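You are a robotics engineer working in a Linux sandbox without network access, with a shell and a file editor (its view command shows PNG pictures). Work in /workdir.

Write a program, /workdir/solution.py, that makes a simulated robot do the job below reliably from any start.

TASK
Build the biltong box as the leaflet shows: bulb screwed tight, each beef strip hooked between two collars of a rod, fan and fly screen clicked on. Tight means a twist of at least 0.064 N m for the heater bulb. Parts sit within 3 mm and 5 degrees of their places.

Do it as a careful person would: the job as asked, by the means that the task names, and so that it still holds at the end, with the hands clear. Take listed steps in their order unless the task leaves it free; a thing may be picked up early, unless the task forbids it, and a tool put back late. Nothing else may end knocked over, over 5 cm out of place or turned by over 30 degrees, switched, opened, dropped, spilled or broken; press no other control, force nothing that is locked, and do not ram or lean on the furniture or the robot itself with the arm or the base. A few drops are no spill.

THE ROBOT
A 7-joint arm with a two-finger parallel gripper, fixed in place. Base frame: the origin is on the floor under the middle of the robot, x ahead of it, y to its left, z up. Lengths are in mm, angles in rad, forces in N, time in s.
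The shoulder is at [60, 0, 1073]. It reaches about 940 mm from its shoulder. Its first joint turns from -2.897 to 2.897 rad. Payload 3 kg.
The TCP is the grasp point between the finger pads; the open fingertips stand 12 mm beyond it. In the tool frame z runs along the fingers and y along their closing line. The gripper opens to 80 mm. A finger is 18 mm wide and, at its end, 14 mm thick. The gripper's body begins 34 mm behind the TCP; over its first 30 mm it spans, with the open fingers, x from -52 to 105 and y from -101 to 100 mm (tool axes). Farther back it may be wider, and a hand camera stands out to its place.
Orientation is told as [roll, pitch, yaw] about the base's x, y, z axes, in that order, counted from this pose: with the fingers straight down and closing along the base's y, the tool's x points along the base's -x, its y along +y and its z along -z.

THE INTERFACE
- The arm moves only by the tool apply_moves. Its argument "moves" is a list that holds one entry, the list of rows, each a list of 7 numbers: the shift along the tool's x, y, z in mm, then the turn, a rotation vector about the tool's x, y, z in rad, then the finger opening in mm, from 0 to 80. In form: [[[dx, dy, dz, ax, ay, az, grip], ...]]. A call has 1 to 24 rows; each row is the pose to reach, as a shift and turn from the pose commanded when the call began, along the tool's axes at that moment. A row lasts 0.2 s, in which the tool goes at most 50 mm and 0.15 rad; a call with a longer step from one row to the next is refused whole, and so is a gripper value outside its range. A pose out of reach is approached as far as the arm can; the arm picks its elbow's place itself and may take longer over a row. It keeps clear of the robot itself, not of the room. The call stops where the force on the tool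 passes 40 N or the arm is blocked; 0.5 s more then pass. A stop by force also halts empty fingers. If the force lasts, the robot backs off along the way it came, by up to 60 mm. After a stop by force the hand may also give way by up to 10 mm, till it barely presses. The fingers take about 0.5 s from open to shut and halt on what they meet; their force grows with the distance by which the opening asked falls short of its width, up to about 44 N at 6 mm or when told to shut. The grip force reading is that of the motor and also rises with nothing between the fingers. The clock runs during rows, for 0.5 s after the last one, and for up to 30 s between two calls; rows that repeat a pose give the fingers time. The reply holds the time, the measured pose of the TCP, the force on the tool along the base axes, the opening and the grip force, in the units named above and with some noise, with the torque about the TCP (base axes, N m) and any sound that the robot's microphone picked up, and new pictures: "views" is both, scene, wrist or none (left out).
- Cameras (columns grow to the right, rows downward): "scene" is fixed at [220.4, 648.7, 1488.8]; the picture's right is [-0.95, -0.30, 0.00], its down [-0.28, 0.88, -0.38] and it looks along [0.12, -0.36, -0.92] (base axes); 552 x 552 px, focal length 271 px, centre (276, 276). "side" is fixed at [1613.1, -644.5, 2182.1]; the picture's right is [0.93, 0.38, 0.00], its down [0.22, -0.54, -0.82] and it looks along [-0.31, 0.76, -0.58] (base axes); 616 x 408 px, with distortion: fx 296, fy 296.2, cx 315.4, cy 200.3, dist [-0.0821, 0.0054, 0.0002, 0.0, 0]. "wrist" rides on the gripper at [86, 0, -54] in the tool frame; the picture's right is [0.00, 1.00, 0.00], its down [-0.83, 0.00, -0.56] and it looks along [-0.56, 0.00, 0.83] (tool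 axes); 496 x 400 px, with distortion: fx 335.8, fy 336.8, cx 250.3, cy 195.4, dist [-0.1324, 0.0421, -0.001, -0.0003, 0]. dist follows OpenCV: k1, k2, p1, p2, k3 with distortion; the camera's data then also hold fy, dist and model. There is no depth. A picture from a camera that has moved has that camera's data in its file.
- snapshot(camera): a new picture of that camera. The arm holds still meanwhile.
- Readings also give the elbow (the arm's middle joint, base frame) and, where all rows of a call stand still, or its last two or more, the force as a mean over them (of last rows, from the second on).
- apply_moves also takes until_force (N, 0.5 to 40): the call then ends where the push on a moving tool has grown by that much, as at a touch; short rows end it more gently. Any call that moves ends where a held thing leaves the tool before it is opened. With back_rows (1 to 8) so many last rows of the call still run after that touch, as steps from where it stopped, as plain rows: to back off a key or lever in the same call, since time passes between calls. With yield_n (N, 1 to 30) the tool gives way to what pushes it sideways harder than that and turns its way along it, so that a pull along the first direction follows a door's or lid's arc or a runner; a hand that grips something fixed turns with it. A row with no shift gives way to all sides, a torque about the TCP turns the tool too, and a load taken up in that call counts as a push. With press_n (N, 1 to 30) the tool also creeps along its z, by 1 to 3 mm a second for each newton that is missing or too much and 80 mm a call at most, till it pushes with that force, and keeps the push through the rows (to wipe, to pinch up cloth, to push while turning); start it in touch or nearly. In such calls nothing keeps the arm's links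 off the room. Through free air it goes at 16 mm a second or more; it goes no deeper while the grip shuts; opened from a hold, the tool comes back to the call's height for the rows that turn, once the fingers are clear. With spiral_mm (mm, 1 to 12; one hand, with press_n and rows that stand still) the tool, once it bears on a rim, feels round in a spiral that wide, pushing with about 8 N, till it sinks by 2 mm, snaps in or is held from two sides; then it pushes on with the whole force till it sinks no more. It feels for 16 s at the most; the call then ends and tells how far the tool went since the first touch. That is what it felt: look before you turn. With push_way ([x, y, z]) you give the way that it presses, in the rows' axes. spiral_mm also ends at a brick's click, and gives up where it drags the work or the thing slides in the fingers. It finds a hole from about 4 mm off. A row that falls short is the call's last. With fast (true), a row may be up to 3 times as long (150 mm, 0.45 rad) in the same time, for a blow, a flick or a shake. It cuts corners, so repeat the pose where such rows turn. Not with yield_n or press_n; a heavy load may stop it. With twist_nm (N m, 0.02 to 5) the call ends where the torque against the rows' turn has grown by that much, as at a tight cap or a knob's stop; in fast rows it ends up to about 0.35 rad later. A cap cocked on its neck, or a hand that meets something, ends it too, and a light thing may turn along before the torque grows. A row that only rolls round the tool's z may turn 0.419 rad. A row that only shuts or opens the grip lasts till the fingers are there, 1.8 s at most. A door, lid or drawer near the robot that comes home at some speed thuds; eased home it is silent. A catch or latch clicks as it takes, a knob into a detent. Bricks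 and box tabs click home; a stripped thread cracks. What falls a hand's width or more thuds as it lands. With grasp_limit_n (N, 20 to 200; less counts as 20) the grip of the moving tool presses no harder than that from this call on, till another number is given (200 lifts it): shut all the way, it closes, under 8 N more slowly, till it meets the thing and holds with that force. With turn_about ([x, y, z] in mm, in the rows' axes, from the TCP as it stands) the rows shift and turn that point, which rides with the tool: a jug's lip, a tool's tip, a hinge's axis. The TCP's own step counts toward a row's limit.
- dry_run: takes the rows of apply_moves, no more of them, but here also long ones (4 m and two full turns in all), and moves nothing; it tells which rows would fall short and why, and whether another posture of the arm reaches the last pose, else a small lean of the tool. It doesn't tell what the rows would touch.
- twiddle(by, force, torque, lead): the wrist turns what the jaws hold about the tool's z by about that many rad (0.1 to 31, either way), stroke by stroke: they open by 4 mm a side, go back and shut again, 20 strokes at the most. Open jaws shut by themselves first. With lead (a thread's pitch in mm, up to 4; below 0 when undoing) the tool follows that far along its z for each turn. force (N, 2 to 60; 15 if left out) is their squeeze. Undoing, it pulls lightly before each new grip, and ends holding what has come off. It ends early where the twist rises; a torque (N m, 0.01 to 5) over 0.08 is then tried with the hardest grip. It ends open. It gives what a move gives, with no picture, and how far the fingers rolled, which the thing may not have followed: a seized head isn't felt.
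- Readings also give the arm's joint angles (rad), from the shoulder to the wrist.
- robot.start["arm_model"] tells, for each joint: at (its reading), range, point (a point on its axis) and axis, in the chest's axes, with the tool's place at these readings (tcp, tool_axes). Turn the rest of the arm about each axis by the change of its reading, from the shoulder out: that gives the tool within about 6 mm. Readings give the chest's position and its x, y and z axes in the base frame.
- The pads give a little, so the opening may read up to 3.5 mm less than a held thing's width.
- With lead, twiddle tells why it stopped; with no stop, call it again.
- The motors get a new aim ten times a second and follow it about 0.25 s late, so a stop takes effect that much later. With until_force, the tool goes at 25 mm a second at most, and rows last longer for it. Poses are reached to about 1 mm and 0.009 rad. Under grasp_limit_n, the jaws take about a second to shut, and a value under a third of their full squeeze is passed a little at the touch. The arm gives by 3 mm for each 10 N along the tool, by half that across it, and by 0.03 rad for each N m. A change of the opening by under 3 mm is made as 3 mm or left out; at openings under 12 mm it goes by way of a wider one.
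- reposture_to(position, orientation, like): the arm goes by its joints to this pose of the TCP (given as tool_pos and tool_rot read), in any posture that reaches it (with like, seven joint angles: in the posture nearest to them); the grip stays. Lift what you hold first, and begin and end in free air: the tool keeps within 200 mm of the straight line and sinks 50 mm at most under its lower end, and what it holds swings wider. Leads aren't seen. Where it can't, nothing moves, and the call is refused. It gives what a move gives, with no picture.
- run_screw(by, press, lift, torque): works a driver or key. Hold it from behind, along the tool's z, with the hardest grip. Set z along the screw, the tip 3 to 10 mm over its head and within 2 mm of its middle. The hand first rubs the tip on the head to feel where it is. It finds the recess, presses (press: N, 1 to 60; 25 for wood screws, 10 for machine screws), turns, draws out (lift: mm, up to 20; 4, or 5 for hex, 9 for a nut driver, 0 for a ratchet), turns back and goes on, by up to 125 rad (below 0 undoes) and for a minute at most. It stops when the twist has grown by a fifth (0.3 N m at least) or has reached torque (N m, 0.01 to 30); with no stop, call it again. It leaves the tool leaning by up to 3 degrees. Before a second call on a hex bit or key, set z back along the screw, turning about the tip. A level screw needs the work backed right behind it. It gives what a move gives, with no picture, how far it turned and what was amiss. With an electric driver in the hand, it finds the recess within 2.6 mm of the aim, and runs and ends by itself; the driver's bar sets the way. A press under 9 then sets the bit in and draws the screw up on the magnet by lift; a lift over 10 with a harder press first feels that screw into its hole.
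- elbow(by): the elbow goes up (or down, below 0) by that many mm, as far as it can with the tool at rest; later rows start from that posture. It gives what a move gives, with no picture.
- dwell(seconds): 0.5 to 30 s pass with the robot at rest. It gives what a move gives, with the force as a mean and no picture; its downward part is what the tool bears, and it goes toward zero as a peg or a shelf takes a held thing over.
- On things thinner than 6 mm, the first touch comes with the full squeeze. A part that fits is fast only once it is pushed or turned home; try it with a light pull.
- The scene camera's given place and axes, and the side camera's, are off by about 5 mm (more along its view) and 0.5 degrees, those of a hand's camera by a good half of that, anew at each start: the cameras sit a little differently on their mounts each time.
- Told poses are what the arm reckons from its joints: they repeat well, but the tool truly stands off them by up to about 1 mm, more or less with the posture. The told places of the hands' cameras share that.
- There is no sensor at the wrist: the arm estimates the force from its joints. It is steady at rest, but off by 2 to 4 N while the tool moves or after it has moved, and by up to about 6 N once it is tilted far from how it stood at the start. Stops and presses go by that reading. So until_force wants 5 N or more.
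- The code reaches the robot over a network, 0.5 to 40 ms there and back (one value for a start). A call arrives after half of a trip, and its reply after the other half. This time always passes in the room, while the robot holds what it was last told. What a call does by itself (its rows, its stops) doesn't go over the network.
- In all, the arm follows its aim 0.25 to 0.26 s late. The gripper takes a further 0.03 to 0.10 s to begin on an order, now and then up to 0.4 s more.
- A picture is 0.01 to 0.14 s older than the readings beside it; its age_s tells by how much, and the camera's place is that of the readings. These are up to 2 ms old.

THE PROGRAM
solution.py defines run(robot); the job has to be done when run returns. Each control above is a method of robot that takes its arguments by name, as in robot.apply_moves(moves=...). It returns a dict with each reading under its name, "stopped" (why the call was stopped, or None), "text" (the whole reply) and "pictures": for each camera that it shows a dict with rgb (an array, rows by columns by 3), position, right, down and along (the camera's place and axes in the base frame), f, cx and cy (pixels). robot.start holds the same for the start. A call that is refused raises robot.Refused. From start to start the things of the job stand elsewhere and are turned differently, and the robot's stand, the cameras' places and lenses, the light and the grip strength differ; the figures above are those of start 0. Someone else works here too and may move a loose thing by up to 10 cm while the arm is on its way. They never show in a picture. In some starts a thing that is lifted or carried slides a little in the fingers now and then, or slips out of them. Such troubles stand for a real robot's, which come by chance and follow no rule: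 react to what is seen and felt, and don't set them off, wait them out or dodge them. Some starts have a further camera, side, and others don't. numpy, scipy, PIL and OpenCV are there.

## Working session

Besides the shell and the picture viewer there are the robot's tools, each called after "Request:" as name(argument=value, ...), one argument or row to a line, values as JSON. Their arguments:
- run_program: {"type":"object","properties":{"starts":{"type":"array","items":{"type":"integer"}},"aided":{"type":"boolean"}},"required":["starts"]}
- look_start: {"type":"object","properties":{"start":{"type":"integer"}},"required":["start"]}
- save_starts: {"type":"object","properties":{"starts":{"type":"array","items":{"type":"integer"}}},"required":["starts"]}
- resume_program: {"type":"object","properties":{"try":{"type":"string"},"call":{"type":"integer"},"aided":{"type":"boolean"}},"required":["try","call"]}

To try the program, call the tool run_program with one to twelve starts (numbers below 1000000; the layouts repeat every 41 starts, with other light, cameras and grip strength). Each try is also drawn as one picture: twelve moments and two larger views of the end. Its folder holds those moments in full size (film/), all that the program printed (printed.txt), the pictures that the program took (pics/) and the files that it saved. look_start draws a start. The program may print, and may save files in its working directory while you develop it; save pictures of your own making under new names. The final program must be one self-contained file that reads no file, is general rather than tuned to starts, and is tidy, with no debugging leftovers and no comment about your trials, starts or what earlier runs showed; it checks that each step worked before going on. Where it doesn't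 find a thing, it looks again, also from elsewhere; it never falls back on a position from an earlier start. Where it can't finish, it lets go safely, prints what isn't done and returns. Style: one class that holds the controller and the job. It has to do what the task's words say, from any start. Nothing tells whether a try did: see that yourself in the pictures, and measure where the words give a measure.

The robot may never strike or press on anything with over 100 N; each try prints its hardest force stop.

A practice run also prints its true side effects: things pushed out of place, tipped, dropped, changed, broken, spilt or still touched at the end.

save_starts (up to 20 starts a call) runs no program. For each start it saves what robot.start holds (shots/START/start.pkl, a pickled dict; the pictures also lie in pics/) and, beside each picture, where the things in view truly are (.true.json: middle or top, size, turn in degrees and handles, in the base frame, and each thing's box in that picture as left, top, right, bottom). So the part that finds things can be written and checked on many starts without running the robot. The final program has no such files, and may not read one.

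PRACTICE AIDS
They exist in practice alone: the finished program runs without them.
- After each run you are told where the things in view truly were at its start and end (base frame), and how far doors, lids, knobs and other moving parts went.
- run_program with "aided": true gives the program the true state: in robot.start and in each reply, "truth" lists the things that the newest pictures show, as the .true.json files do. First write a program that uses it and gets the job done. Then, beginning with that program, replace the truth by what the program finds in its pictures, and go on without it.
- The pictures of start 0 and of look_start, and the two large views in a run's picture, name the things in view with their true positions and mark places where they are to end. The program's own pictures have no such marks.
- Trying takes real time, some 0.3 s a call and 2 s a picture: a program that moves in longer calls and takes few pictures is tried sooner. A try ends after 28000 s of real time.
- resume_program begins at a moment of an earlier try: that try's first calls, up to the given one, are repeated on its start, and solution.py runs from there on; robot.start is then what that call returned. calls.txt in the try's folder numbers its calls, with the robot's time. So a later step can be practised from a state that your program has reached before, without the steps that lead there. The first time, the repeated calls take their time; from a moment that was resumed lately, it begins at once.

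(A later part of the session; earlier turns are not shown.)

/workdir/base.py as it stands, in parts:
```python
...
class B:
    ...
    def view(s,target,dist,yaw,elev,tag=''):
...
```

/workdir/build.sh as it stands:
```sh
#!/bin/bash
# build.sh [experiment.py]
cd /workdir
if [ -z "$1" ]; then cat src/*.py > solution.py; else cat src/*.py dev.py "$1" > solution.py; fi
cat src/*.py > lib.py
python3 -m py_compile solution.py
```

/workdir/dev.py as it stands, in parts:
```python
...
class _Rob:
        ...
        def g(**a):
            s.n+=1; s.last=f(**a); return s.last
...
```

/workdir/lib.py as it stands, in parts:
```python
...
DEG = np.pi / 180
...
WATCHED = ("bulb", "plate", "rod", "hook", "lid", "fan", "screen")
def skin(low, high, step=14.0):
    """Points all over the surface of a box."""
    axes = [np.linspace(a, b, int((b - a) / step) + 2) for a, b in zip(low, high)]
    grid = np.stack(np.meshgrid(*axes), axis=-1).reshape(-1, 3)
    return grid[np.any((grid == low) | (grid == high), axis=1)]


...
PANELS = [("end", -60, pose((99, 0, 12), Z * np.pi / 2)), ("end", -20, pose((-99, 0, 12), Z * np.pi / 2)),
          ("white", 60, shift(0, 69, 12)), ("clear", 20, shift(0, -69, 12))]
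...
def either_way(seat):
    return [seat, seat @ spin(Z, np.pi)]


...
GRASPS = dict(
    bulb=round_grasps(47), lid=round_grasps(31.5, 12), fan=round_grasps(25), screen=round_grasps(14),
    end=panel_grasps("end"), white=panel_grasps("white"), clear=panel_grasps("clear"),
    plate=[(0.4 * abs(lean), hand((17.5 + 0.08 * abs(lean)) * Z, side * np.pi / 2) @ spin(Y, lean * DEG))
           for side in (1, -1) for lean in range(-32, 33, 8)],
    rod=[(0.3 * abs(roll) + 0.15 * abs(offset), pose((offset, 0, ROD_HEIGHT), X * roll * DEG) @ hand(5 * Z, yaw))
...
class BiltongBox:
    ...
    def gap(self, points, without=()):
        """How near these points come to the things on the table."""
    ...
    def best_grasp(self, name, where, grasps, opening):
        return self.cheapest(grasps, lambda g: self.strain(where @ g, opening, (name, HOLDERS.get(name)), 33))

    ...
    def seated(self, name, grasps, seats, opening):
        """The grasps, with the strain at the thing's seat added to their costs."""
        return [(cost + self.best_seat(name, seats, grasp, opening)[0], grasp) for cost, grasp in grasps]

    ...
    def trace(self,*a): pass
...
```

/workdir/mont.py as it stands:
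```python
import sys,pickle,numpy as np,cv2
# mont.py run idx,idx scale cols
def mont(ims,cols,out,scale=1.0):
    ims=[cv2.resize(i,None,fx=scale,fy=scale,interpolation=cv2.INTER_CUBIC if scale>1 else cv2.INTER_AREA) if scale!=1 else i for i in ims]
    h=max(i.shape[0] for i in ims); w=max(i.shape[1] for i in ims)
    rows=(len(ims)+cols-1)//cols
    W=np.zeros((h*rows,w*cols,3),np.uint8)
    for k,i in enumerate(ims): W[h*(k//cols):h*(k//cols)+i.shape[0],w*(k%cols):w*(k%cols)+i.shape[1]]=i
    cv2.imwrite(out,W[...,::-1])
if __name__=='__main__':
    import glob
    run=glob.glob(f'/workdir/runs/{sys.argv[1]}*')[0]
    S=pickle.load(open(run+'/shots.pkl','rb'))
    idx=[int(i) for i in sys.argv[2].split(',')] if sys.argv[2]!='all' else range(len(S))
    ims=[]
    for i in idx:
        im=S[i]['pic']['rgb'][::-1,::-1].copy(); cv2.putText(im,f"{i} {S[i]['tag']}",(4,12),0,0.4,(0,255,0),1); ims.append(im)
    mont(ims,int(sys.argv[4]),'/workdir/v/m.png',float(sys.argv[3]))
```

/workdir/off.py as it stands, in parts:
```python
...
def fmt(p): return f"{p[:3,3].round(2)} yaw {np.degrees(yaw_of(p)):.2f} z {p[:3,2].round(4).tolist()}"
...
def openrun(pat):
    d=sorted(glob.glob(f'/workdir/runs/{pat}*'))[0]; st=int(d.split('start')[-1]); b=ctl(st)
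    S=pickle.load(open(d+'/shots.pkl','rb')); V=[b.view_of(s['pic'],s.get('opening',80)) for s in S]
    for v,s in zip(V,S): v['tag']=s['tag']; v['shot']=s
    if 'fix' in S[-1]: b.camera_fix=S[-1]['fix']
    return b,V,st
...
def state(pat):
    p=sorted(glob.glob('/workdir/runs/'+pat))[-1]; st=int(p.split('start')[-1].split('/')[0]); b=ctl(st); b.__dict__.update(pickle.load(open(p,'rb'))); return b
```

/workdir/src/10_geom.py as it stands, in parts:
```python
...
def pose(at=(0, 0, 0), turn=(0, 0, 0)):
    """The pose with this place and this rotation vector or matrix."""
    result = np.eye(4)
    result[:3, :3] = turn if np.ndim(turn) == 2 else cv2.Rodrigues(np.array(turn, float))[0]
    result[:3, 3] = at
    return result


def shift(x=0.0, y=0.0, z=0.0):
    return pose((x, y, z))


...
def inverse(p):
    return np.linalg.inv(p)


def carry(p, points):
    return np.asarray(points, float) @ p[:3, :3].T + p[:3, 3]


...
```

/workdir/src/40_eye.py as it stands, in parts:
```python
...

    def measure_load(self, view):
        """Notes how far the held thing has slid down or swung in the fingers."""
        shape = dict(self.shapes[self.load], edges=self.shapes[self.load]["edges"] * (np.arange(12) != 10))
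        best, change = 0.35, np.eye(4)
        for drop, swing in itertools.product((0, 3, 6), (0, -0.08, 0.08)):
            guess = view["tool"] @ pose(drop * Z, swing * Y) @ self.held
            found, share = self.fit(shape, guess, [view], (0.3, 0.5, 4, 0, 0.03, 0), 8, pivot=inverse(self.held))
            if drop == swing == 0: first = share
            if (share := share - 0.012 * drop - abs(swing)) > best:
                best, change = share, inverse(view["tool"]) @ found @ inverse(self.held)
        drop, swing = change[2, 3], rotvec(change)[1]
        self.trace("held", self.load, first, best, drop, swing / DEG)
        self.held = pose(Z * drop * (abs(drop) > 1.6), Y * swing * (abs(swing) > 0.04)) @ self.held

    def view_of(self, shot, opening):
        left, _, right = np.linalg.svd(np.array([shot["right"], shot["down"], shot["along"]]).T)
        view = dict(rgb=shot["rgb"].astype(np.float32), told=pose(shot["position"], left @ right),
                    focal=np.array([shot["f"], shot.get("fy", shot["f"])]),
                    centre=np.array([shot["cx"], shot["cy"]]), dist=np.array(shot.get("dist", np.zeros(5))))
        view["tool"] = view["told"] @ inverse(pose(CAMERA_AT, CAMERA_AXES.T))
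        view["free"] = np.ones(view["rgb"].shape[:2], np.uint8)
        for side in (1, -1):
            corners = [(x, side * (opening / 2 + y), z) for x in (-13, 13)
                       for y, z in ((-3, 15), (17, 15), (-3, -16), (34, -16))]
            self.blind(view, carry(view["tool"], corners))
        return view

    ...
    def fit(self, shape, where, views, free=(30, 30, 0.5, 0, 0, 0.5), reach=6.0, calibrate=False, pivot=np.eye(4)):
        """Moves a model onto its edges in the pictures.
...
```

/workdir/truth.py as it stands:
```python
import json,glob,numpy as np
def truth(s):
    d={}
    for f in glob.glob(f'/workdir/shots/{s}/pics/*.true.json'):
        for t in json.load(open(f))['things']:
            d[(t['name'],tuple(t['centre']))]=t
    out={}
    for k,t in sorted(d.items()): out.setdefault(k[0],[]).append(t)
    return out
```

View /workdir/v/m.png

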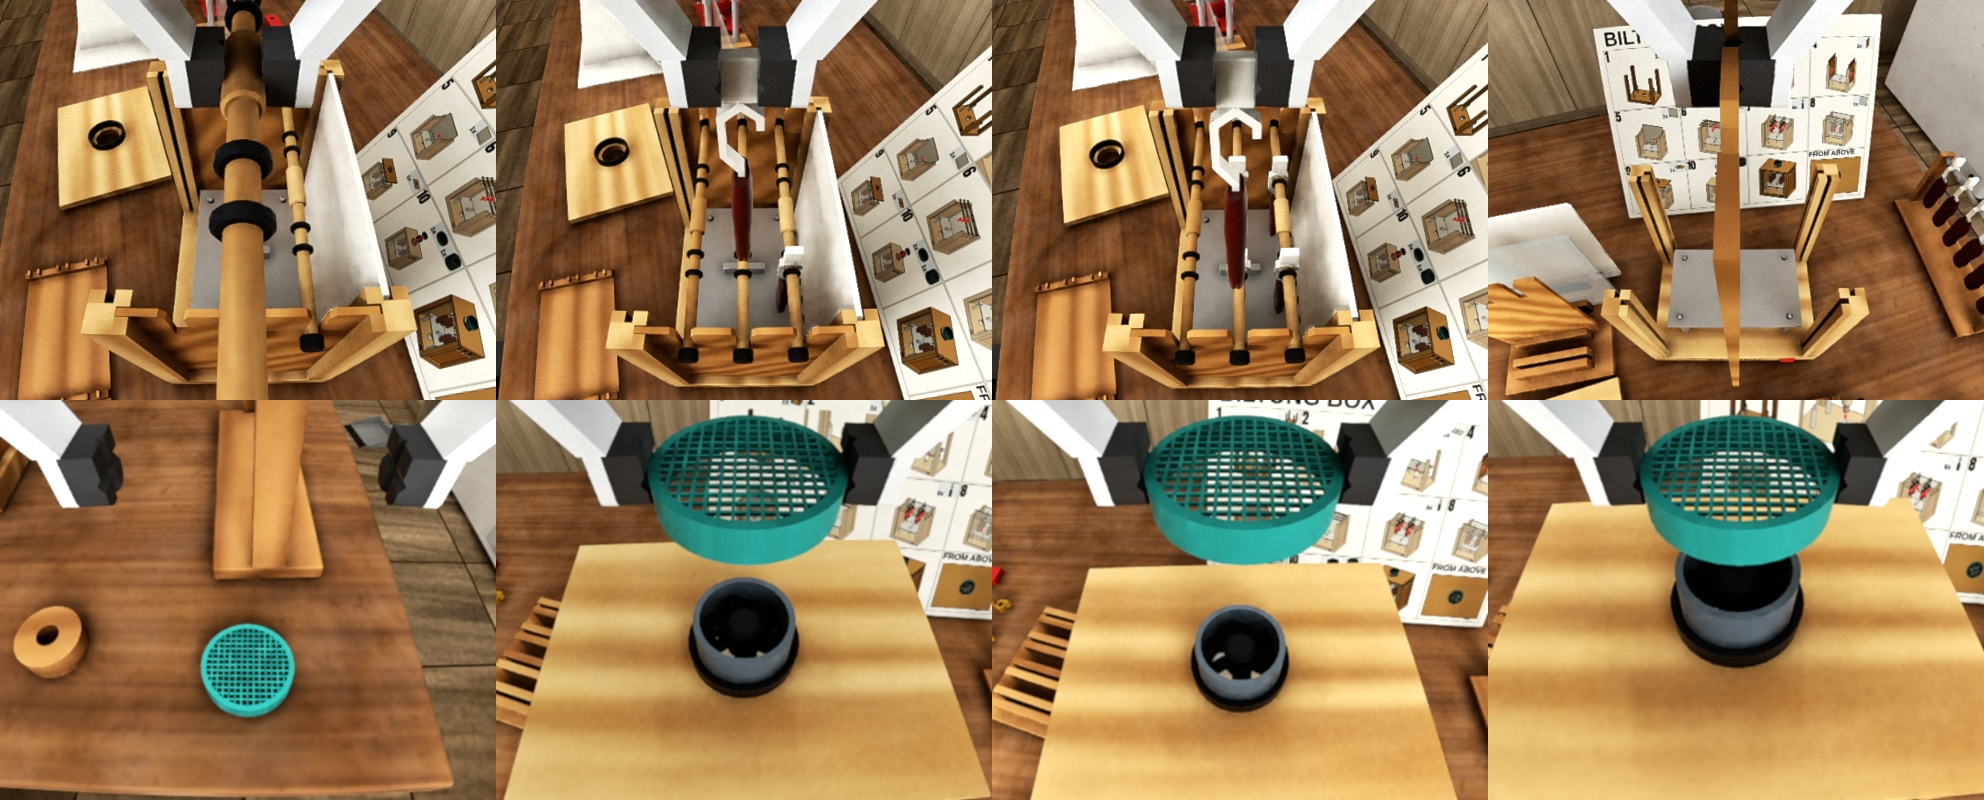

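```bash
cd /workdir && python3 - <<'E'
import re
s=open('src/40_eye.py').read()
a=s.index('    def measure_load'); b=s.index('    def view_of')
s=s[:a]+'''    def measure_load(self, view):
        """Notes how far the held thing has slid down in the fingers."""
        shape = dict(self.shapes[self.load], edges=self.shapes[self.load]["edges"] * (np.arange(12) != 10))
        drops = np.arange(-4.0, 8.1, 1.0)
        shares = np.array([self.fit(shape, view["tool"] @ shift(z=drop) @ self.held, [view], (0.3, 0.5, 0.3, 0, 0.006, 0),
                                    3, pivot=inverse(self.held))[1] for drop in drops])
        best = int(np.argmax(shares))
        self.trace("held", self.load, shares[3:6].max(), shares[best], drops[best], 0.0)
        if shares[best] > max(0.4, shares[np.abs(drops) < 1.5].max() + 0.1):
            self.held = shift(z=drops[shares > shares[best] - 0.03].mean()) @ self.held

'''+s[b:]
open('src/40_eye.py','w').write(s)
E
./build.sh; cat > t10.py <<'E'
from off import *
import sys
for run in sys.argv[1:]:
    b,V,st=openrun(run); print(run); last=None
    for i,v in enumerate(V):
        k=v['shot'].get('load')
        if k not in WATCHED: last=None; continue
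        if last is None: held=v['shot']['held']
        last=k; b.camera_fix=v['shot']['fix']; b.held=held; b.load=k
        b.trace=lambda *a: print(f"{i}{k[:2]}:{a[2]:.2f},{a[3]:.2f},{a[4]:.0f}",end=' ')
        b.measure_load(v)
        if b.held is not held: print('*',end=' ')
    print()
E
python3 t10.py 030_start0 030_start2 030_start3
cat > t13.py <<'E'
from off import *
b=state('030_start1/state_plate*'); b.trace=lambda *a: None
print({k:fmt(v) for k,v in b.place.items() if k in('rack','frame','lid')})
G=[b.seated(k,GRASPS[k],either_way(s),16) for k,_,s in PANELS]
print([[ (g[0,3].round().item(),round(np.degrees(np.arccos(-g[2,2]))),round(c)) for c,g in G[i] if c<np.inf][:12] for i in (2,)])
R=b.place['rack']
outline = np.vstack([skin(low, np.minimum(high, [np.inf, np.inf, 30])) for low, high in b.bulk['rack']])
for x,y,t in itertools.product((-20,0,20),(-42,-31,-21),(-24,-12,0,12,24)):
    P=R@pose((x,y,0),Z*t*DEG); b.place['rack']=P
    c=[b.best_grasp(k,P@shift(y=s),g,18)[0] for (k,s,_),g in zip(PANELS[2:],G[2:])]
    if max(c)<np.inf: print(x,y,t,round(b.gap(carry(P,outline),('rack',))),np.round(c))
E
python3 t13.py
```

```text
030_start0
19bu:0.73,0.73,0 20bu:0.73,0.73,0 21bu:0.78,0.78,0 26pl:0.40,0.40,1 27pl:0.40,0.40,1 28pl:0.02,0.31,7 29pl:0.03,0.34,8 44ro:0.54,0.54,0 45ro:0.54,0.54,0 48ro:0.60,0.60,1 49ro:0.58,0.58,1 52ro:0.58,0.58,1 53ro:0.60,0.60,1 57ho:0.48,0.48,0 58ho:0.52,0.52,0 62ho:0.47,0.47,0 63ho:0.51,0.51,-1 67ho:0.56,0.56,-1 68ho:0.53,0.53,-1 72ho:0.57,0.57,0 73ho:0.56,0.56,0 77ho:0.51,0.51,-1 78ho:0.56,0.56,1 82ho:0.62,0.62,1 83ho:0.62,0.62,0 94li:0.42,0.42,0 97fa:0.96,0.96,1 98fa:0.96,0.96,0 102sc:0.82,0.84,2 103sc:0.82,0.84,2 
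030_start2
14bu:0.83,0.83,1 15bu:0.92,0.92,1 16bu:0.24,1.00,4 * 21pl:0.87,0.87,1 22pl:0.84,0.84,1 23pl:0.35,0.35,1 24pl:0.34,0.34,1 39ro:0.75,0.75,0 40ro:0.74,0.74,1 43ro:0.71,0.72,2 44ro:0.69,0.71,2 47ro:0.72,0.72,0 48ro:0.71,0.71,0 52ho:0.64,0.64,1 53ho:0.66,0.66,1 57ho:0.64,0.64,1 58ho:0.66,0.66,0 62ho:0.66,0.66,0 63ho:0.67,0.67,0 67ho:0.67,0.67,0 68ho:0.67,0.67,0 72ho:0.64,0.64,0 73ho:0.67,0.67,1 77ho:0.68,0.68,1 78ho:0.68,0.68,0 86li:0.29,0.37,2 89fa:0.72,0.72,0 90fa:0.74,0.74,1 94sc:0.84,0.84,1 95sc:0.82,0.82,1 
030_start3
14bu:0.63,0.63,0 15bu:0.53,0.53,0 16bu:0.68,0.68,0 21pl:0.67,0.67,1 22pl:0.69,0.69,1 37ro:0.54,0.54,1 38ro:0.59,0.59,1 41ro:0.53,0.60,2 42ro:0.55,0.59,2 45ro:0.60,0.60,1 46ro:0.61,0.61,1 50ho:0.53,0.53,0 51ho:0.49,0.52,2 55ho:0.54,0.54,1 56ho:0.54,0.54,0 60ho:0.54,0.54,0 61ho:0.53,0.53,1 65ho:0.56,0.56,0 66ho:0.56,0.56,1 70ho:0.54,0.54,1 71ho:0.54,0.54,1 75ho:0.53,0.53,0 76ho:0.56,0.56,0 84li:0.31,0.38,3 87fa:0.85,0.85,1 88fa:0.83,0.83,0 92sc:0.84,0.84,1 93sc:0.70,0.82,2 * 94sc:0.82,0.84,2 95sc:0.84,0.84,1 
{'frame': '[474.46 542.49 739.6 ] yaw -44.35 z [0.0, 0.0, 1.0]', 'rack': '[348.9  738.58 739.6 ] yaw -27.33 z [0.0, 0.0, 1.0]', 'lid': '[167.41 603.82 739.6 ] yaw 131.44 z [0.0, 0.0, 1.0]'}
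[[(0.0, 24, 15), (0.0, 24, 15), (0.0, 32, 19), (0.0, 32, 19), (35.0, 32, 26), (-35.0, 32, 26)]]
-20 -42 -12 3 [20.  4.]
-20 -42 24 -6 [20.  4.]
-20 -31 -12 13 [32.  4.]
-20 -31 24 -4 [39.  4.]
-20 -21 -12 23 [39.  4.]
0 -42 -12 10 [20.  4.]
0 -42 24 -8 [20.  4.]
0 -31 -12 15 [32.  4.]
0 -31 24 -5 [32.  4.]
20 -42 -12 -8 [20.  4.]
20 -42 24 -12 [20.  4.]
20 -31 -12 -4 [32.  4.]
20 -31 24 -12 [20.  4.]
20 -21 24 -12 [39.  4.]
```

```bash
cd /workdir; ls; wc -l src/*.py; cat build.sh; cat full.py; cat exp.py; cat dev.py
```

```text
L
S
__pycache__
ba.py
base.py
build.sh
cal_005.npy
cal_006.npy
dev.py
dv.py
exp.py
fix006.npy
full.py
lay.py
lib.py
mont.py
off.py
pics
runs
shots
solution.py
src
src_v1
start0
t1.py
t10.py
t11.py
t12.py
t13.py
t2.py
t3.py
t4.py
t5.py
t6.py
t7.py
t8.py
t9.py
tl.py
truth.py
v
   33 src/00_head.py
  132 src/10_geom.py
  192 src/20_models.py
  184 src/30_arm.py
  223 src/40_eye.py
  104 src/45_room.py
  146 src/50_find.py
  189 src/60_hand.py
  265 src/70_job.py
    4 src/90_tmp.py
 1472 total
#!/bin/bash
# build.sh [experiment.py]
cd /workdir
if [ -z "$1" ]; then cat src/*.py > solution.py; else cat src/*.py dev.py "$1" > solution.py; fi
cat src/*.py > lib.py
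python3 -m py_compile solution.py
TAGS='survey bulb tight plate panel0 panel1 panel2 rod0 rod1 rod2 strip0 strip1 strip2 strip3 strip4 strip5 panel3 lid fan fanclick screen screenclick'.split()
def play(b,after=None,until=None):
    S=list(zip(TAGS,b.steps()))
    if after: S=S[TAGS.index(after)+1:]
    try:
        for n,st in S:
            b.tag=n
            if not b.persist(*st): print('GAVE UP',n); b.trace('GAVE UP'); break
            b.dump(n)
            if n==until: break
        else: print('DONE')
        b.clear_hand()
    finally: b.save()
TAGS='survey bulb tight plate panel0 panel1 panel2 rod0 rod1 rod2 strip0 strip1 strip2 strip3 strip4 strip5 panel3 lid fan fanclick screen screenclick'.split()
def play(b,after=None,until=None):
    S=list(zip(TAGS,b.steps()))
    if after: S=S[TAGS.index(after)+1:]
    try:
        for n,st in S:
            b.tag=n
            if not b.persist(*st): print('GAVE UP',n); b.trace('GAVE UP'); break
            b.dump(n)
            if n==until: break
        else: print('DONE')
        b.clear_hand()
    finally: b.save()
def run(robot): play(Dev(robot))

import pickle as _pk, time as _time, os as _os
_LOG=open('log.txt','w')
def log(*a):
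    print(*[fmt(x) if getattr(x,"shape",0)==(4,4) else (round(float(x),2) if isinstance(x,(float,np.floating)) else x) for x in a],file=_LOG,flush=True)
np.set_printoptions(precision=2,suppress=True,linewidth=170)
def fmt(p): return f"{p[:3,3].round(2)} yaw {np.degrees(yaw_of(p)):.2f} z {p[:3,2].round(4).tolist()}"
class _Rob:
    def __init__(s,r): s.r=r; s.start=r.start; s.Refused=r.Refused; s.n=0
    def __getattr__(s,k):
        f=getattr(s.r,k)
        def g(**a):
            s.n+=1; s.last=f(**a); return s.last
        return g
class Dev(BiltongBox):
    shots=[]; tag=''
    def __init__(self,robot): super().__init__(_Rob(robot))
    def trace(self,*a): log(f'[{self.robot.n} p{len(self.shots)-1}]',*a)
    def view_of(self,shot,opening):
        v=super().view_of(shot,opening); self.shots.append(dict(tag=self.tag,pic=shot,opening=opening,fix=self.camera_fix.copy(),place=dict(self.place),load=self.load,held=self.held,fits=[])); v['idx']=len(self.shots)-1; return v
    def fit(self,shape,where,views,*a,**k):
        r=super().fit(shape,where,views,*a,**k)
        for v in views:
            if 'idx' in v and len(self.shots[v['idx']]['fits'])<14: self.shots[v['idx']]['fits'].append((shape,r[0],np.packbits(v['free'])))
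        return r
    def picture(self):
        v=super().picture()
        if self.load:
            key=dict(end='end panel',white='white back',clear='clear front',hook='beef',plate='drip',lid='box lid',bulb='heater bulb',rod='hanging rod',fan='round fan',screen='fly screen')[self.load]
            mid=dict(end=112,white=112,clear=112,hook=88,plate=9.5,lid=14,bulb=26,rod=17.6,fan=14.7,screen=6.5)[self.load]
            exp=carry(self.tool@self.held,mid*Z); T=[np.array(t['centre'])-exp for t in self.robot.last.get('truth',[]) if key in t['name']]
            if T: self.trace('TRUE',self.load,min(T,key=np.linalg.norm)@self.tool[:3,:3])
        return v
    def note_reply(self):
        if 'sound' in self.reply['text'] or 'heard' in self.reply['text'] or (self.reply['stopped'] and 'changed by' not in self.reply['stopped']): self.trace('NOTE',self.reply['stopped'],self.said())
    def save(self): _pk.dump(self.shots,open('shots.pkl','wb'))
    def st(self,*a):
        r=self.reply; m=inverse(self.aim)@self.tool
        self.trace(*a,'z',self.tool[2,3]-740,'F',np.array(r['contact_force']),'T',np.array(r['ft_torque']),'op',r['opening'],r['finger_force'],(r['stopped'] or '')[:34],self.said())
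    def said(self):
        keep=[l for l in self.reply['text'].split('\n') if not l.startswith(('joints allow','stopped in','mean force','time_s','tool_','contact_f','ft_tor','opening','finger_f','joint ang','elbow','chest'))]
        return ' | '.join(keep)[:400]
    def dump(self,name):
        _pk.dump({k:v for k,v in self.__dict__.items() if k not in('robot','reply')},open(f'state_{name}_{self.robot.n}.pkl','wb')); self.trace('DUMP',name)
    def load(self,path):
        self.__dict__.update(_pk.load(open(path,'rb')))
def resume(robot,pat):
    import glob
    b=Dev.__new__(Dev); b.robot=_Rob(robot); b.reply=robot.start; path=sorted(glob.glob('/workdir/runs/'+pat))[-1]; b.load(path)
    b.robot.n=int(path.split('_')[-1][:-4])
    b.shapes={'rack':b.shapes['rack'],**{k:(dict(v,solids=b.shapes[k]['solids']) if k=='frame' else v) for k,v in SHAPES.items()}}; b.bulk={**BULK,**{k:b.bulk[k] for k in ('frame','rack')}}
    if 'tool_pos' not in b.reply: b.reply=b.robot.dwell(seconds=0.5)
    return b
```

```bash
cd /workdir; cat src/00_head.py src/10_geom.py src/20_models.py
```

```text
"""Builds the biltong box as its leaflet shows.

Every thing is found by matching a model of its edges to pictures of the wrist camera, which is
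calibrated on the box frame first. Lengths are in mm, angles in rad; poses are 4 x 4 matrices.
"""
import contextlib
import itertools
import re
from functools import partial

import cv2
import numpy as np
from scipy.spatial.transform import Rotation

X, Y, Z = np.eye(3)
DEG = np.pi / 180
FINGERS_DOWN = np.diag([-1.0, 1.0, -1.0])

# The hand camera in the tool frame; the rows are the picture's right, down and along.
CAMERA_AT = np.array([86.5, 0.0, -54.0])
CAMERA_AXES = np.array([[0.0, 1.0, 0.0], [-0.8271, 0.0, -0.5621], [-0.5621, 0.0, 0.8271]])

# The arm: TCP to the wrist along the tool and across it, and the longest stretch from the shoulder.
WRIST_BACK, WRIST_ASIDE, STRETCH = 207.0, 88.0, 714.0
# The variances with which it reaches a place and an orientation.
SCATTER = np.diag(np.repeat([0.5, 0.005], 3) ** 2)

# Weights of red, green and blue in which a thing stands out from what lies round it.
BRIGHT, WHITE, WOOD = (0.3, 0.6, 0.1), (0.0, 0.3, 0.7), (0.7, 0.6, -0.3)
TEAL, SLATE = (-1.0, 0.7, 0.3), (-0.5, 0.0, 1.5)

ROD_HEIGHT = 17.6


class Trouble(Exception):
    """A step did not work out."""


def unit(v):
    return v / np.maximum(np.linalg.norm(v, axis=-1, keepdims=True), 1e-9)


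def wrap(angle, period=2 * np.pi):
    return (angle + period / 2) % period - period / 2


def pose(at=(0, 0, 0), turn=(0, 0, 0)):
    """The pose with this place and this rotation vector or matrix."""
    result = np.eye(4)
    result[:3, :3] = turn if np.ndim(turn) == 2 else cv2.Rodrigues(np.array(turn, float))[0]
    result[:3, 3] = at
    return result


def shift(x=0.0, y=0.0, z=0.0):
    return pose((x, y, z))


def spin(axis, angle, about=(0, 0, 0)):
    """A turn about the line through a point."""
    return pose(about) @ pose(turn=np.multiply(axis, angle)) @ pose(np.negative(about))


def hand(at, yaw=0.0):
    """The tool pose with the fingers straight down; the camera looks along yaw."""
    return pose(at, Z * yaw) @ pose(turn=FINGERS_DOWN)


def inverse(p):
    return np.linalg.inv(p)


def carry(p, points):
    return np.asarray(points, float) @ p[:3, :3].T + p[:3, 3]


def rotvec(p):
    return Rotation.from_matrix(p[:3, :3]).as_rotvec()


def yaw_of(p):
    return np.arctan2(p[1, 0], p[0, 0])


def apart(a, b):
    """The level distance between two poses."""
    return np.linalg.norm(a[:2, 3] - b[:2, 3])


def between(a, b, share):
    step = inverse(a) @ b
    return a @ pose(step[:3, 3] * share, rotvec(step) * share)


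def edge(a, b, out, face, sign=0, rim=False, step=5.0, radius=0.0):
    """Samples of a straight edge of a face: place, outward direction, face normal, radius, sign, rim.

    The sign is 1 where the face is brighter than what lies beyond the edge and -1 where it is darker.
    A rim counts only where it is the thing's outline.
    """
    a, b = np.array(a, float), np.array(b, float)
    count = max(2, int(round(np.linalg.norm(b - a) / step)))
    places = a + np.outer((np.arange(count) + 0.5) / count, b - a)
    return np.c_[places, np.tile(np.r_[out, face, radius, sign, rim], (count, 1))]


def block(low, high, sign=0, step=5.0):
    """The outline of a box."""
    middle, half = np.add(low, high) / 2, np.subtract(high, low) / 2
    edges = []
    for (face, out, along), s, t in itertools.product(itertools.permutations((X, Y, Z)), (1, -1), (1, -1)):
        centre = middle + half * (s * face + t * out)
        edges.append(edge(centre - half * along, centre + half * along, t * out, s * face, sign, True, step))
    return np.vstack(edges)


def ring(centre, radius, sign=0, hole=False, rim=False, face=Z, step=2.5):
    """The outer edge of a disc, or the edge of a hole."""
    count = max(10, int(2 * np.pi * radius / step))
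    angles = np.arange(count) * 2 * np.pi / count
    out = np.outer(np.cos(angles), Y) + np.outer(np.sin(angles), np.cross(face, Y))
    return np.c_[np.add(centre, radius * out), -out if hole else out,
                 np.tile(np.r_[face, 0.0, sign, rim], (count, 1))]


def barrel(a, b, radius, sign=0, step=3.0):
    """The two sides that a cylinder shows from wherever it is seen."""
    axis = unit(np.subtract(b, a))
    return np.vstack([edge(a, b, axis, 0 * Z, sign, False, step, side * radius) for side in (1, -1)])


def cylinder(a, b, radius, sign=0):
    """The outline of a cylinder along x or z."""
    axis = unit(np.subtract(b, a))
    ends = np.vstack([ring(b, radius, sign, rim=True, face=axis), ring(a, radius, sign, rim=True, face=-axis)])
    return np.vstack([barrel(a, b, radius, sign), ends, ends[:, [0, 1, 2, 6, 7, 8, 3, 4, 5, 9, 10, 11]]])


def moved(p, samples):
    turn = p[:3, :3].T
    return np.c_[carry(p, samples[:, :3]), samples[:, 3:6] @ turn, samples[:, 6:9] @ turn, samples[:, 9:]]


def mirrored(*edges, axes=(0, 1)):
    samples = np.vstack(edges)
    for axis in axes:
        samples = np.vstack([samples, moved(np.diag(1.0 - 2 * np.eye(4)[axis]), samples)])
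    return samples


def plan_view(samples):
    """The samples of known sign that outline a thing from above."""
    samples = samples.copy()
    lying = (samples[:, 9] != 0) & (samples[:, 5] == 0)
    samples[lying, 3:6] = np.cross(samples[lying, 3:6], Z) * np.sign(samples[lying, 9:10])
    samples[lying, :3] += samples[lying, 3:6] * np.abs(samples[lying, 9:10])
    return samples[(lying | (samples[:, 8] > 0.999)) & (samples[:, 10] != 0)]


def model(*edges, colour=BRIGHT, period=np.pi, solids=()):
    """A thing's edges, those to search by, the turn after which it looks the same, and the boxes that hide edges."""
    edges = np.vstack(edges)
    return dict(edges=edges, key=plan_view(edges), colour=np.array(colour, np.float32), period=period,
                solids=np.array(solids, float).reshape(-1, 2, 3))



def only(samples, test):
    return samples[test(*samples[:, :3].T)]


def frame_model():
    post = [only(block((88, 58, 24), (110, 80, 224), 1, 8),
                 lambda x, y, z: (z > 25) & ((z < 223) | (x > 109) | (y > 79)))]
    for s in (1, -1):
        x, y = 99 + 2.4 * s, 69 + 2.4 * s
        post += [edge((x, 58, 34), (x, 58, 224), -s * X, -Y, 1, step=12),
                 edge((88, y, 34), (88, y, 224), -s * Y, -X, 1, step=12),
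                 edge((x, 59, 224), (x, 64, 224), -s * X, Z, 1, step=2),
                 edge((89, y, 224), (94, y, 224), -s * Y, Z, 1, step=2)]
    base = only(block((-110, -80, 4), (110, 80, 24), 1), lambda x, y, z: (z < 24) | (abs(x) < 87) | (abs(y) < 57))
    posts = [np.sort([(88 * s, 58 * t, 0), (110 * s, 80 * t, 224)], axis=0) for s in (1, -1) for t in (1, -1)]
    return model(mirrored(*post), base, ring((0, 0, 40), 13.2, 1, rim=True), ring((0, 0, 40), 7, 1, hole=True),
                 solids=posts)


def bulb_model():
    lower = ring((0, 0, 27.2), 12.5, 1, rim=True, face=-Z)
    return model(barrel((0, 0, 30), (0, 0, 44), 13.1, 1), ring((0, 0, 46.9), 12.4, 1, rim=True), lower,
                 lower[:, [0, 1, 2, 6, 7, 8, 3, 4, 5, 9, 10, 11]], colour=WHITE, period=0)


def plate_model():
    holes = mirrored(ring((68, 40, 3), 3.7, 1, hole=True))
    return model(block((-83, -53, 0), (83, 53, 3), 1), holes, colour=WHITE,
                 solids=[(-3.3, -21, 3), (3.3, 21, 19)])


def rod_model():
    def part(start, end, radius, sign):
        return (barrel if sign > 0 else cylinder)((start, 0, ROD_HEIGHT), (end, 0, ROD_HEIGHT), radius, sign)

    return model(mirrored(part(0, 15, 5.85, 1), part(17, 31, 3.9, 1), part(38, 47, 3.9, 1), part(54, 101, 3.9, 1),
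                          part(33, 35.7, 6.7, -1), part(49, 51.7, 6.7, -1), part(103.5, 111, 6.7, -1), axes=(0,)))


def lid_model():
    return model(block((-110, -80, 8), (110, 80, 18), 1), ring((0, 0, 28), 28.3, -1, rim=True),
                 ring((0, 0, 18), 28.3, -1), solids=[(-18, -18, 18), (18, 18, 28)])


def hook_model():
    profile = np.array([(0, y, z) for y, z in ((-8.6, 127), (-8.6, 121.3), (-5.6, 121.3), (-5.6, 125.7), (0, 129.7),
                                               (5.6, 125.7), (5.6, 110), (-1.5, 102), (-1.5, 97), (1.5, 97),
                                               (1.5, 99.5), (8.8, 108.5), (8.8, 127))])
    sides = []
    for (a, b), face in itertools.product(zip(profile, profile[1:]), (X, -X)):
        out = unit(np.cross(b - a, X))
        sides += [edge(a + 3 * face, b + 3 * face, out, face, 1, True, 1.5),
                  edge(a + 3 * face, b + 3 * face, face, out, 1, True, 1.5)]
    return model(block((-3, -7, 132.7), (3, 7, 148), 1, 2), *sides, colour=WHITE, period=2 * np.pi,
                 solids=[(-3, -7, 130), (3, 7, 148), (-3, 5.6, 108), (3, 8.8, 130)])


def top_face(low, high, sign=1, step=5.0):
    edges = block(low, high, sign, step)
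    edges[:, 11] = 0
    return edges[edges[:, 8] == 1]


def stand_model():
    upright = only(block((111, -11.7, 12), (120, 11.7, 132.6), 1), lambda x, y, z: (z > 40) & (z < 132))
    return model(top_face((-120, -39.5, 0), (120, 39.5, 12)), barrel((-110, 0, 125), (110, 0, 125), 4, 0, 8),
                 mirrored(upright, top_face((111, -11.7, 0), (120, 11.7, 132.6), step=2), axes=(0,)), colour=WOOD,
                 solids=[(111, -11.7, 12), (120, 11.7, 132.6), (-120, -11.7, 12), (-111, 11.7, 132.6)])


def panel_model(kind):
    if kind == "end":
        teeth = [block((start, -2, 211), (end, 2, 212), 1, 3) for start, end in ((7, 29), (43, 64.5))]
        sides = [edge((x, y, 176), (x, y, 207), way * X, y / 2 * Y, 0, True, 4)
                 for x, way in ((4.5, -1), (31.5, 1), (40.5, -1)) for y in (2, -2)]
        outline = only(block((-64.5, -2, 12), (64.5, 2, 212)), lambda x, y, z: (z > 50) & (z < 211))
        return model(mirrored(only(np.vstack(teeth), lambda x, y, z: z == 212), *sides, axes=(0,)), outline)
    outline = only(block((-94.5, -2, 12), (94.5, 2, 212), 1), lambda x, y, z: (z > 20) & ((z < 205) | (abs(x) < 89)))
    return model(outline, colour=WHITE)


def rack_model(panels):
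    """The rack with these panels in it."""
    bars = [((-50, y + start, 10), (50, y + end, 41)) for y in (-60, -20, 20, 60) for start, end in ((-12, -2.6), (2.6, 12))]
    key = np.vstack([top_face((-75, -85, 0), (75, 85, 10.4)), *(top_face(*bar) for bar in bars)])
    edges, solids = [key], bars
    for kind, slot, _ in panels:
        edges.append(moved(shift(y=slot) @ spin(X, 0.014), panel_model(kind)["edges"]))
        if kind != "clear":
            solids.append(carry(shift(y=slot), BULK[kind][0]) - [0 * Z, 36 * Z * (kind == "end")])
            key = only(key, lambda x, y, z: (y < slot + 50 * (z < 12)) | (z > 50))
        if kind == "white":
            sides = [edge((94.5, slot - 2, z), (94.5, slot - 1, z), X, Z, 1, step=0.2) for z in (110, 145, 180, 205)]
            key = np.vstack([key, mirrored(*sides, edge((0, slot, 212), (90, slot, 212), Y, Z, 1), axes=(0,))])
    return dict(model(*edges, period=2 * np.pi, solids=solids), key=key)


def rack_bulk(panels):
    boxes = [((-75, -85, 0), (75, 85, 12)), ((-50, -72, 0), (50, 72, 41))]
    return boxes + [carry(shift(y=slot), BULK[kind][0]) + [-6 * Y, 6 * Y] for kind, slot, _ in panels]


SHAPES = dict(
    frame=frame_model(), bulb=bulb_model(), plate=plate_model(), rod=rod_model(), lid=lid_model(),
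    hook=hook_model(), stand=stand_model(), end=panel_model("end"), white=panel_model("white"),
    clear=panel_model("clear"),
    fan=model(cylinder(0 * Z, 29.5 * Z, 24.1, 1), ring(29.5 * Z, 20.9, 1, hole=True), colour=SLATE, period=0),
    screen=model(cylinder(0 * Z, 13 * Z, 27.2, 1), colour=TEAL, period=0))

# The share of a thing's edges that must be seen for it to count as found.
ENOUGH = dict(frame=0.55, bulb=0.75, plate=0.65, rod=0.65, lid=0.6, hook=0.6, stand=0.45, end=0.55, white=0.55,
              clear=0.4, fan=0.6, screen=0.68, rack=0.5)

# The share that must be seen once it is built in.
SEATED = dict(bulb=0.6, plate=0.55, end=0.4, white=0.45, clear=0.4, rod=0.5, hook=0.35, lid=0.45, fan=0.5, screen=0.5)

# The room that things take up, as boxes (low corner, high corner) in their own frames.
BULK = dict(
    frame=[((-110, -83, 0), (110, 80, 24)), *SHAPES["frame"]["solids"]],
    stand=[((-120, -40, 0), (120, 40, 12)), ((-120, -13, 0), (120, 13, 148))],
    cradle=[((-111, -50, 0), (111, 50, 25))], holder=[((-22, -22, 0), (22, 22, 17))],
    bulb=[((-13, -13, 0), (13, 13, 48))], plate=[((-83, -53, 0), (83, 53, 3)), ((-4, -21, 0), (4, 21, 19))],
    lid=[((-110, -80, 0), (110, 80, 18)), ((-28, -28, 0), (28, 28, 28))],
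    fan=[((-24, -24, 0), (24, 24, 30))], screen=[((-27, -27, 0), (27, 27, 13))],
    end=[((-64.5, -2, 12), (64.5, 2, 212))], white=[((-94.5, -2, 12), (94.5, 2, 212))],
    clear=[((-94.5, -2, 12), (94.5, 2, 212))], rod=[((-111, -7, 11), (111, 7, 24))],
    hook=[((-3, -10, 100), (3, 10, 148)), ((-13, -6, 28), (13, 6, 105))])

# The things that the camera sees well enough in the fingers to tell whether they have slid.
WATCHED = ("bulb", "plate", "rod", "hook", "lid", "fan", "screen")


def skin(low, high, step=14.0):
    """Points all over the surface of a box."""
    axes = [np.linspace(a, b, int((b - a) / step) + 2) for a, b in zip(low, high)]
    grid = np.stack(np.meshgrid(*axes), axis=-1).reshape(-1, 3)
    return grid[np.any((grid == low) | (grid == high), axis=1)]


# The hand without its fingers in the tool frame, and the wrist's housing with its axis along z.
HAND = np.vstack([skin((-20, -102, -64), (20, 102, -34)), skin((-32, -102, -126), (32, 102, -64)),
                  skin((-53, -35, -160), (-32, 35, -58)), skin((32, -46, -160), (46, 46, -90)),
                  skin((46, -46, -100), (108, 46, -44)), skin((46, -30, -160), (90, 30, -100))])
HOUSING = np.vstack([ring(along * Z, 50 if along < 120 else 38, step=14)[:, :3] for along in range(-56, 131, 15)])

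# The height from which a thing is let down to its seat, where that is far.
ENTRIES = dict(end=205, white=205, clear=205, hook=130)
HOLDERS = dict(bulb="holder", rod="cradle", hook="stand", end="rack", white="rack", clear="rack")

# Each panel's kind, its slot in the rack and its side of the frame; where the rods and the strips go.
PANELS = [("end", -60, pose((99, 0, 12), Z * np.pi / 2)), ("end", -20, pose((-99, 0, 12), Z * np.pi / 2)),
          ("white", 60, shift(0, 69, 12)), ("clear", 20, shift(0, -69, 12))]
ROD_SEATS = [shift(0, y, 191.7 - ROD_HEIGHT) for y in (36, 0, -36)]
STRIP_SEATS = [pose((x, y, 66.6), Z * np.pi) for y in (36, 0, -36) for x in (42.3, -42.3)]
VENT_HEIGHTS = dict(fan=18.0, screen=38.0)
BULB_SEATS = [pose(27.7 * Z, Z * side * np.pi / 2) for side in (1, -1)]

# The way by which a hook comes off its bar, in its own frame.
UNHOOK = [shift(z=11.5), shift(y=15, z=11.5), shift(y=15, z=30)]


def either_way(seat):
    return [seat, seat @ spin(Z, np.pi)]


def round_grasps(height, count=8):
    return [(0.0, hand(height * Z, 2 * np.pi * k / count)) for k in range(count)]


def panel_grasps(kind):
    """Grasps along a panel's top edge, upright or leaning along it, with their costs."""
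    offsets = (0, 18, 52) if kind == "end" else (0, 35, 66)
    return [(0.08 * offset + 0.5 * lean, pose((side * offset, 0, 203), Y * side * lean * DEG) @ hand(0 * Z, yaw))
            for offset, lean, side, yaw in itertools.product(offsets, range(0, 33, 8), (1, -1), (0, np.pi))
            if side > 0 or offset or lean]


GRASPS = dict(
    bulb=round_grasps(47), lid=round_grasps(31.5, 12), fan=round_grasps(25), screen=round_grasps(14),
    end=panel_grasps("end"), white=panel_grasps("white"), clear=panel_grasps("clear"),
    plate=[(0.4 * abs(lean), hand((17.5 + 0.08 * abs(lean)) * Z, side * np.pi / 2) @ spin(Y, lean * DEG))
           for side in (1, -1) for lean in range(-32, 33, 8)],
    rod=[(0.3 * abs(roll) + 0.15 * abs(offset), pose((offset, 0, ROD_HEIGHT), X * roll * DEG) @ hand(5 * Z, yaw))
         for offset in (0, 66, -66) for roll in range(-24, 25, 6) for yaw in (0, np.pi)],
    hook=[(0.6 * abs(lean), hand((147 + 0.06 * abs(lean)) * Z, yaw) @ spin(Y, lean * DEG))
          for yaw in (0, np.pi) for lean in range(-24, 25, 8)])

# The opening with which the fingers come to a thing, and the thing's least and greatest width.
JAWS = dict(bulb=(44, 26, 26), plate=(22, 8, 8), end=(18, 6, 4), white=(18, 6, 4), clear=(18, 6, 4), rod=(19, 7.8, 11.7),
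            hook=(24, 14, 14), lid=(72, 56.6, 56.6), fan=(66, 48.2, 48.2), screen=(72, 53.6, 53.6))
```

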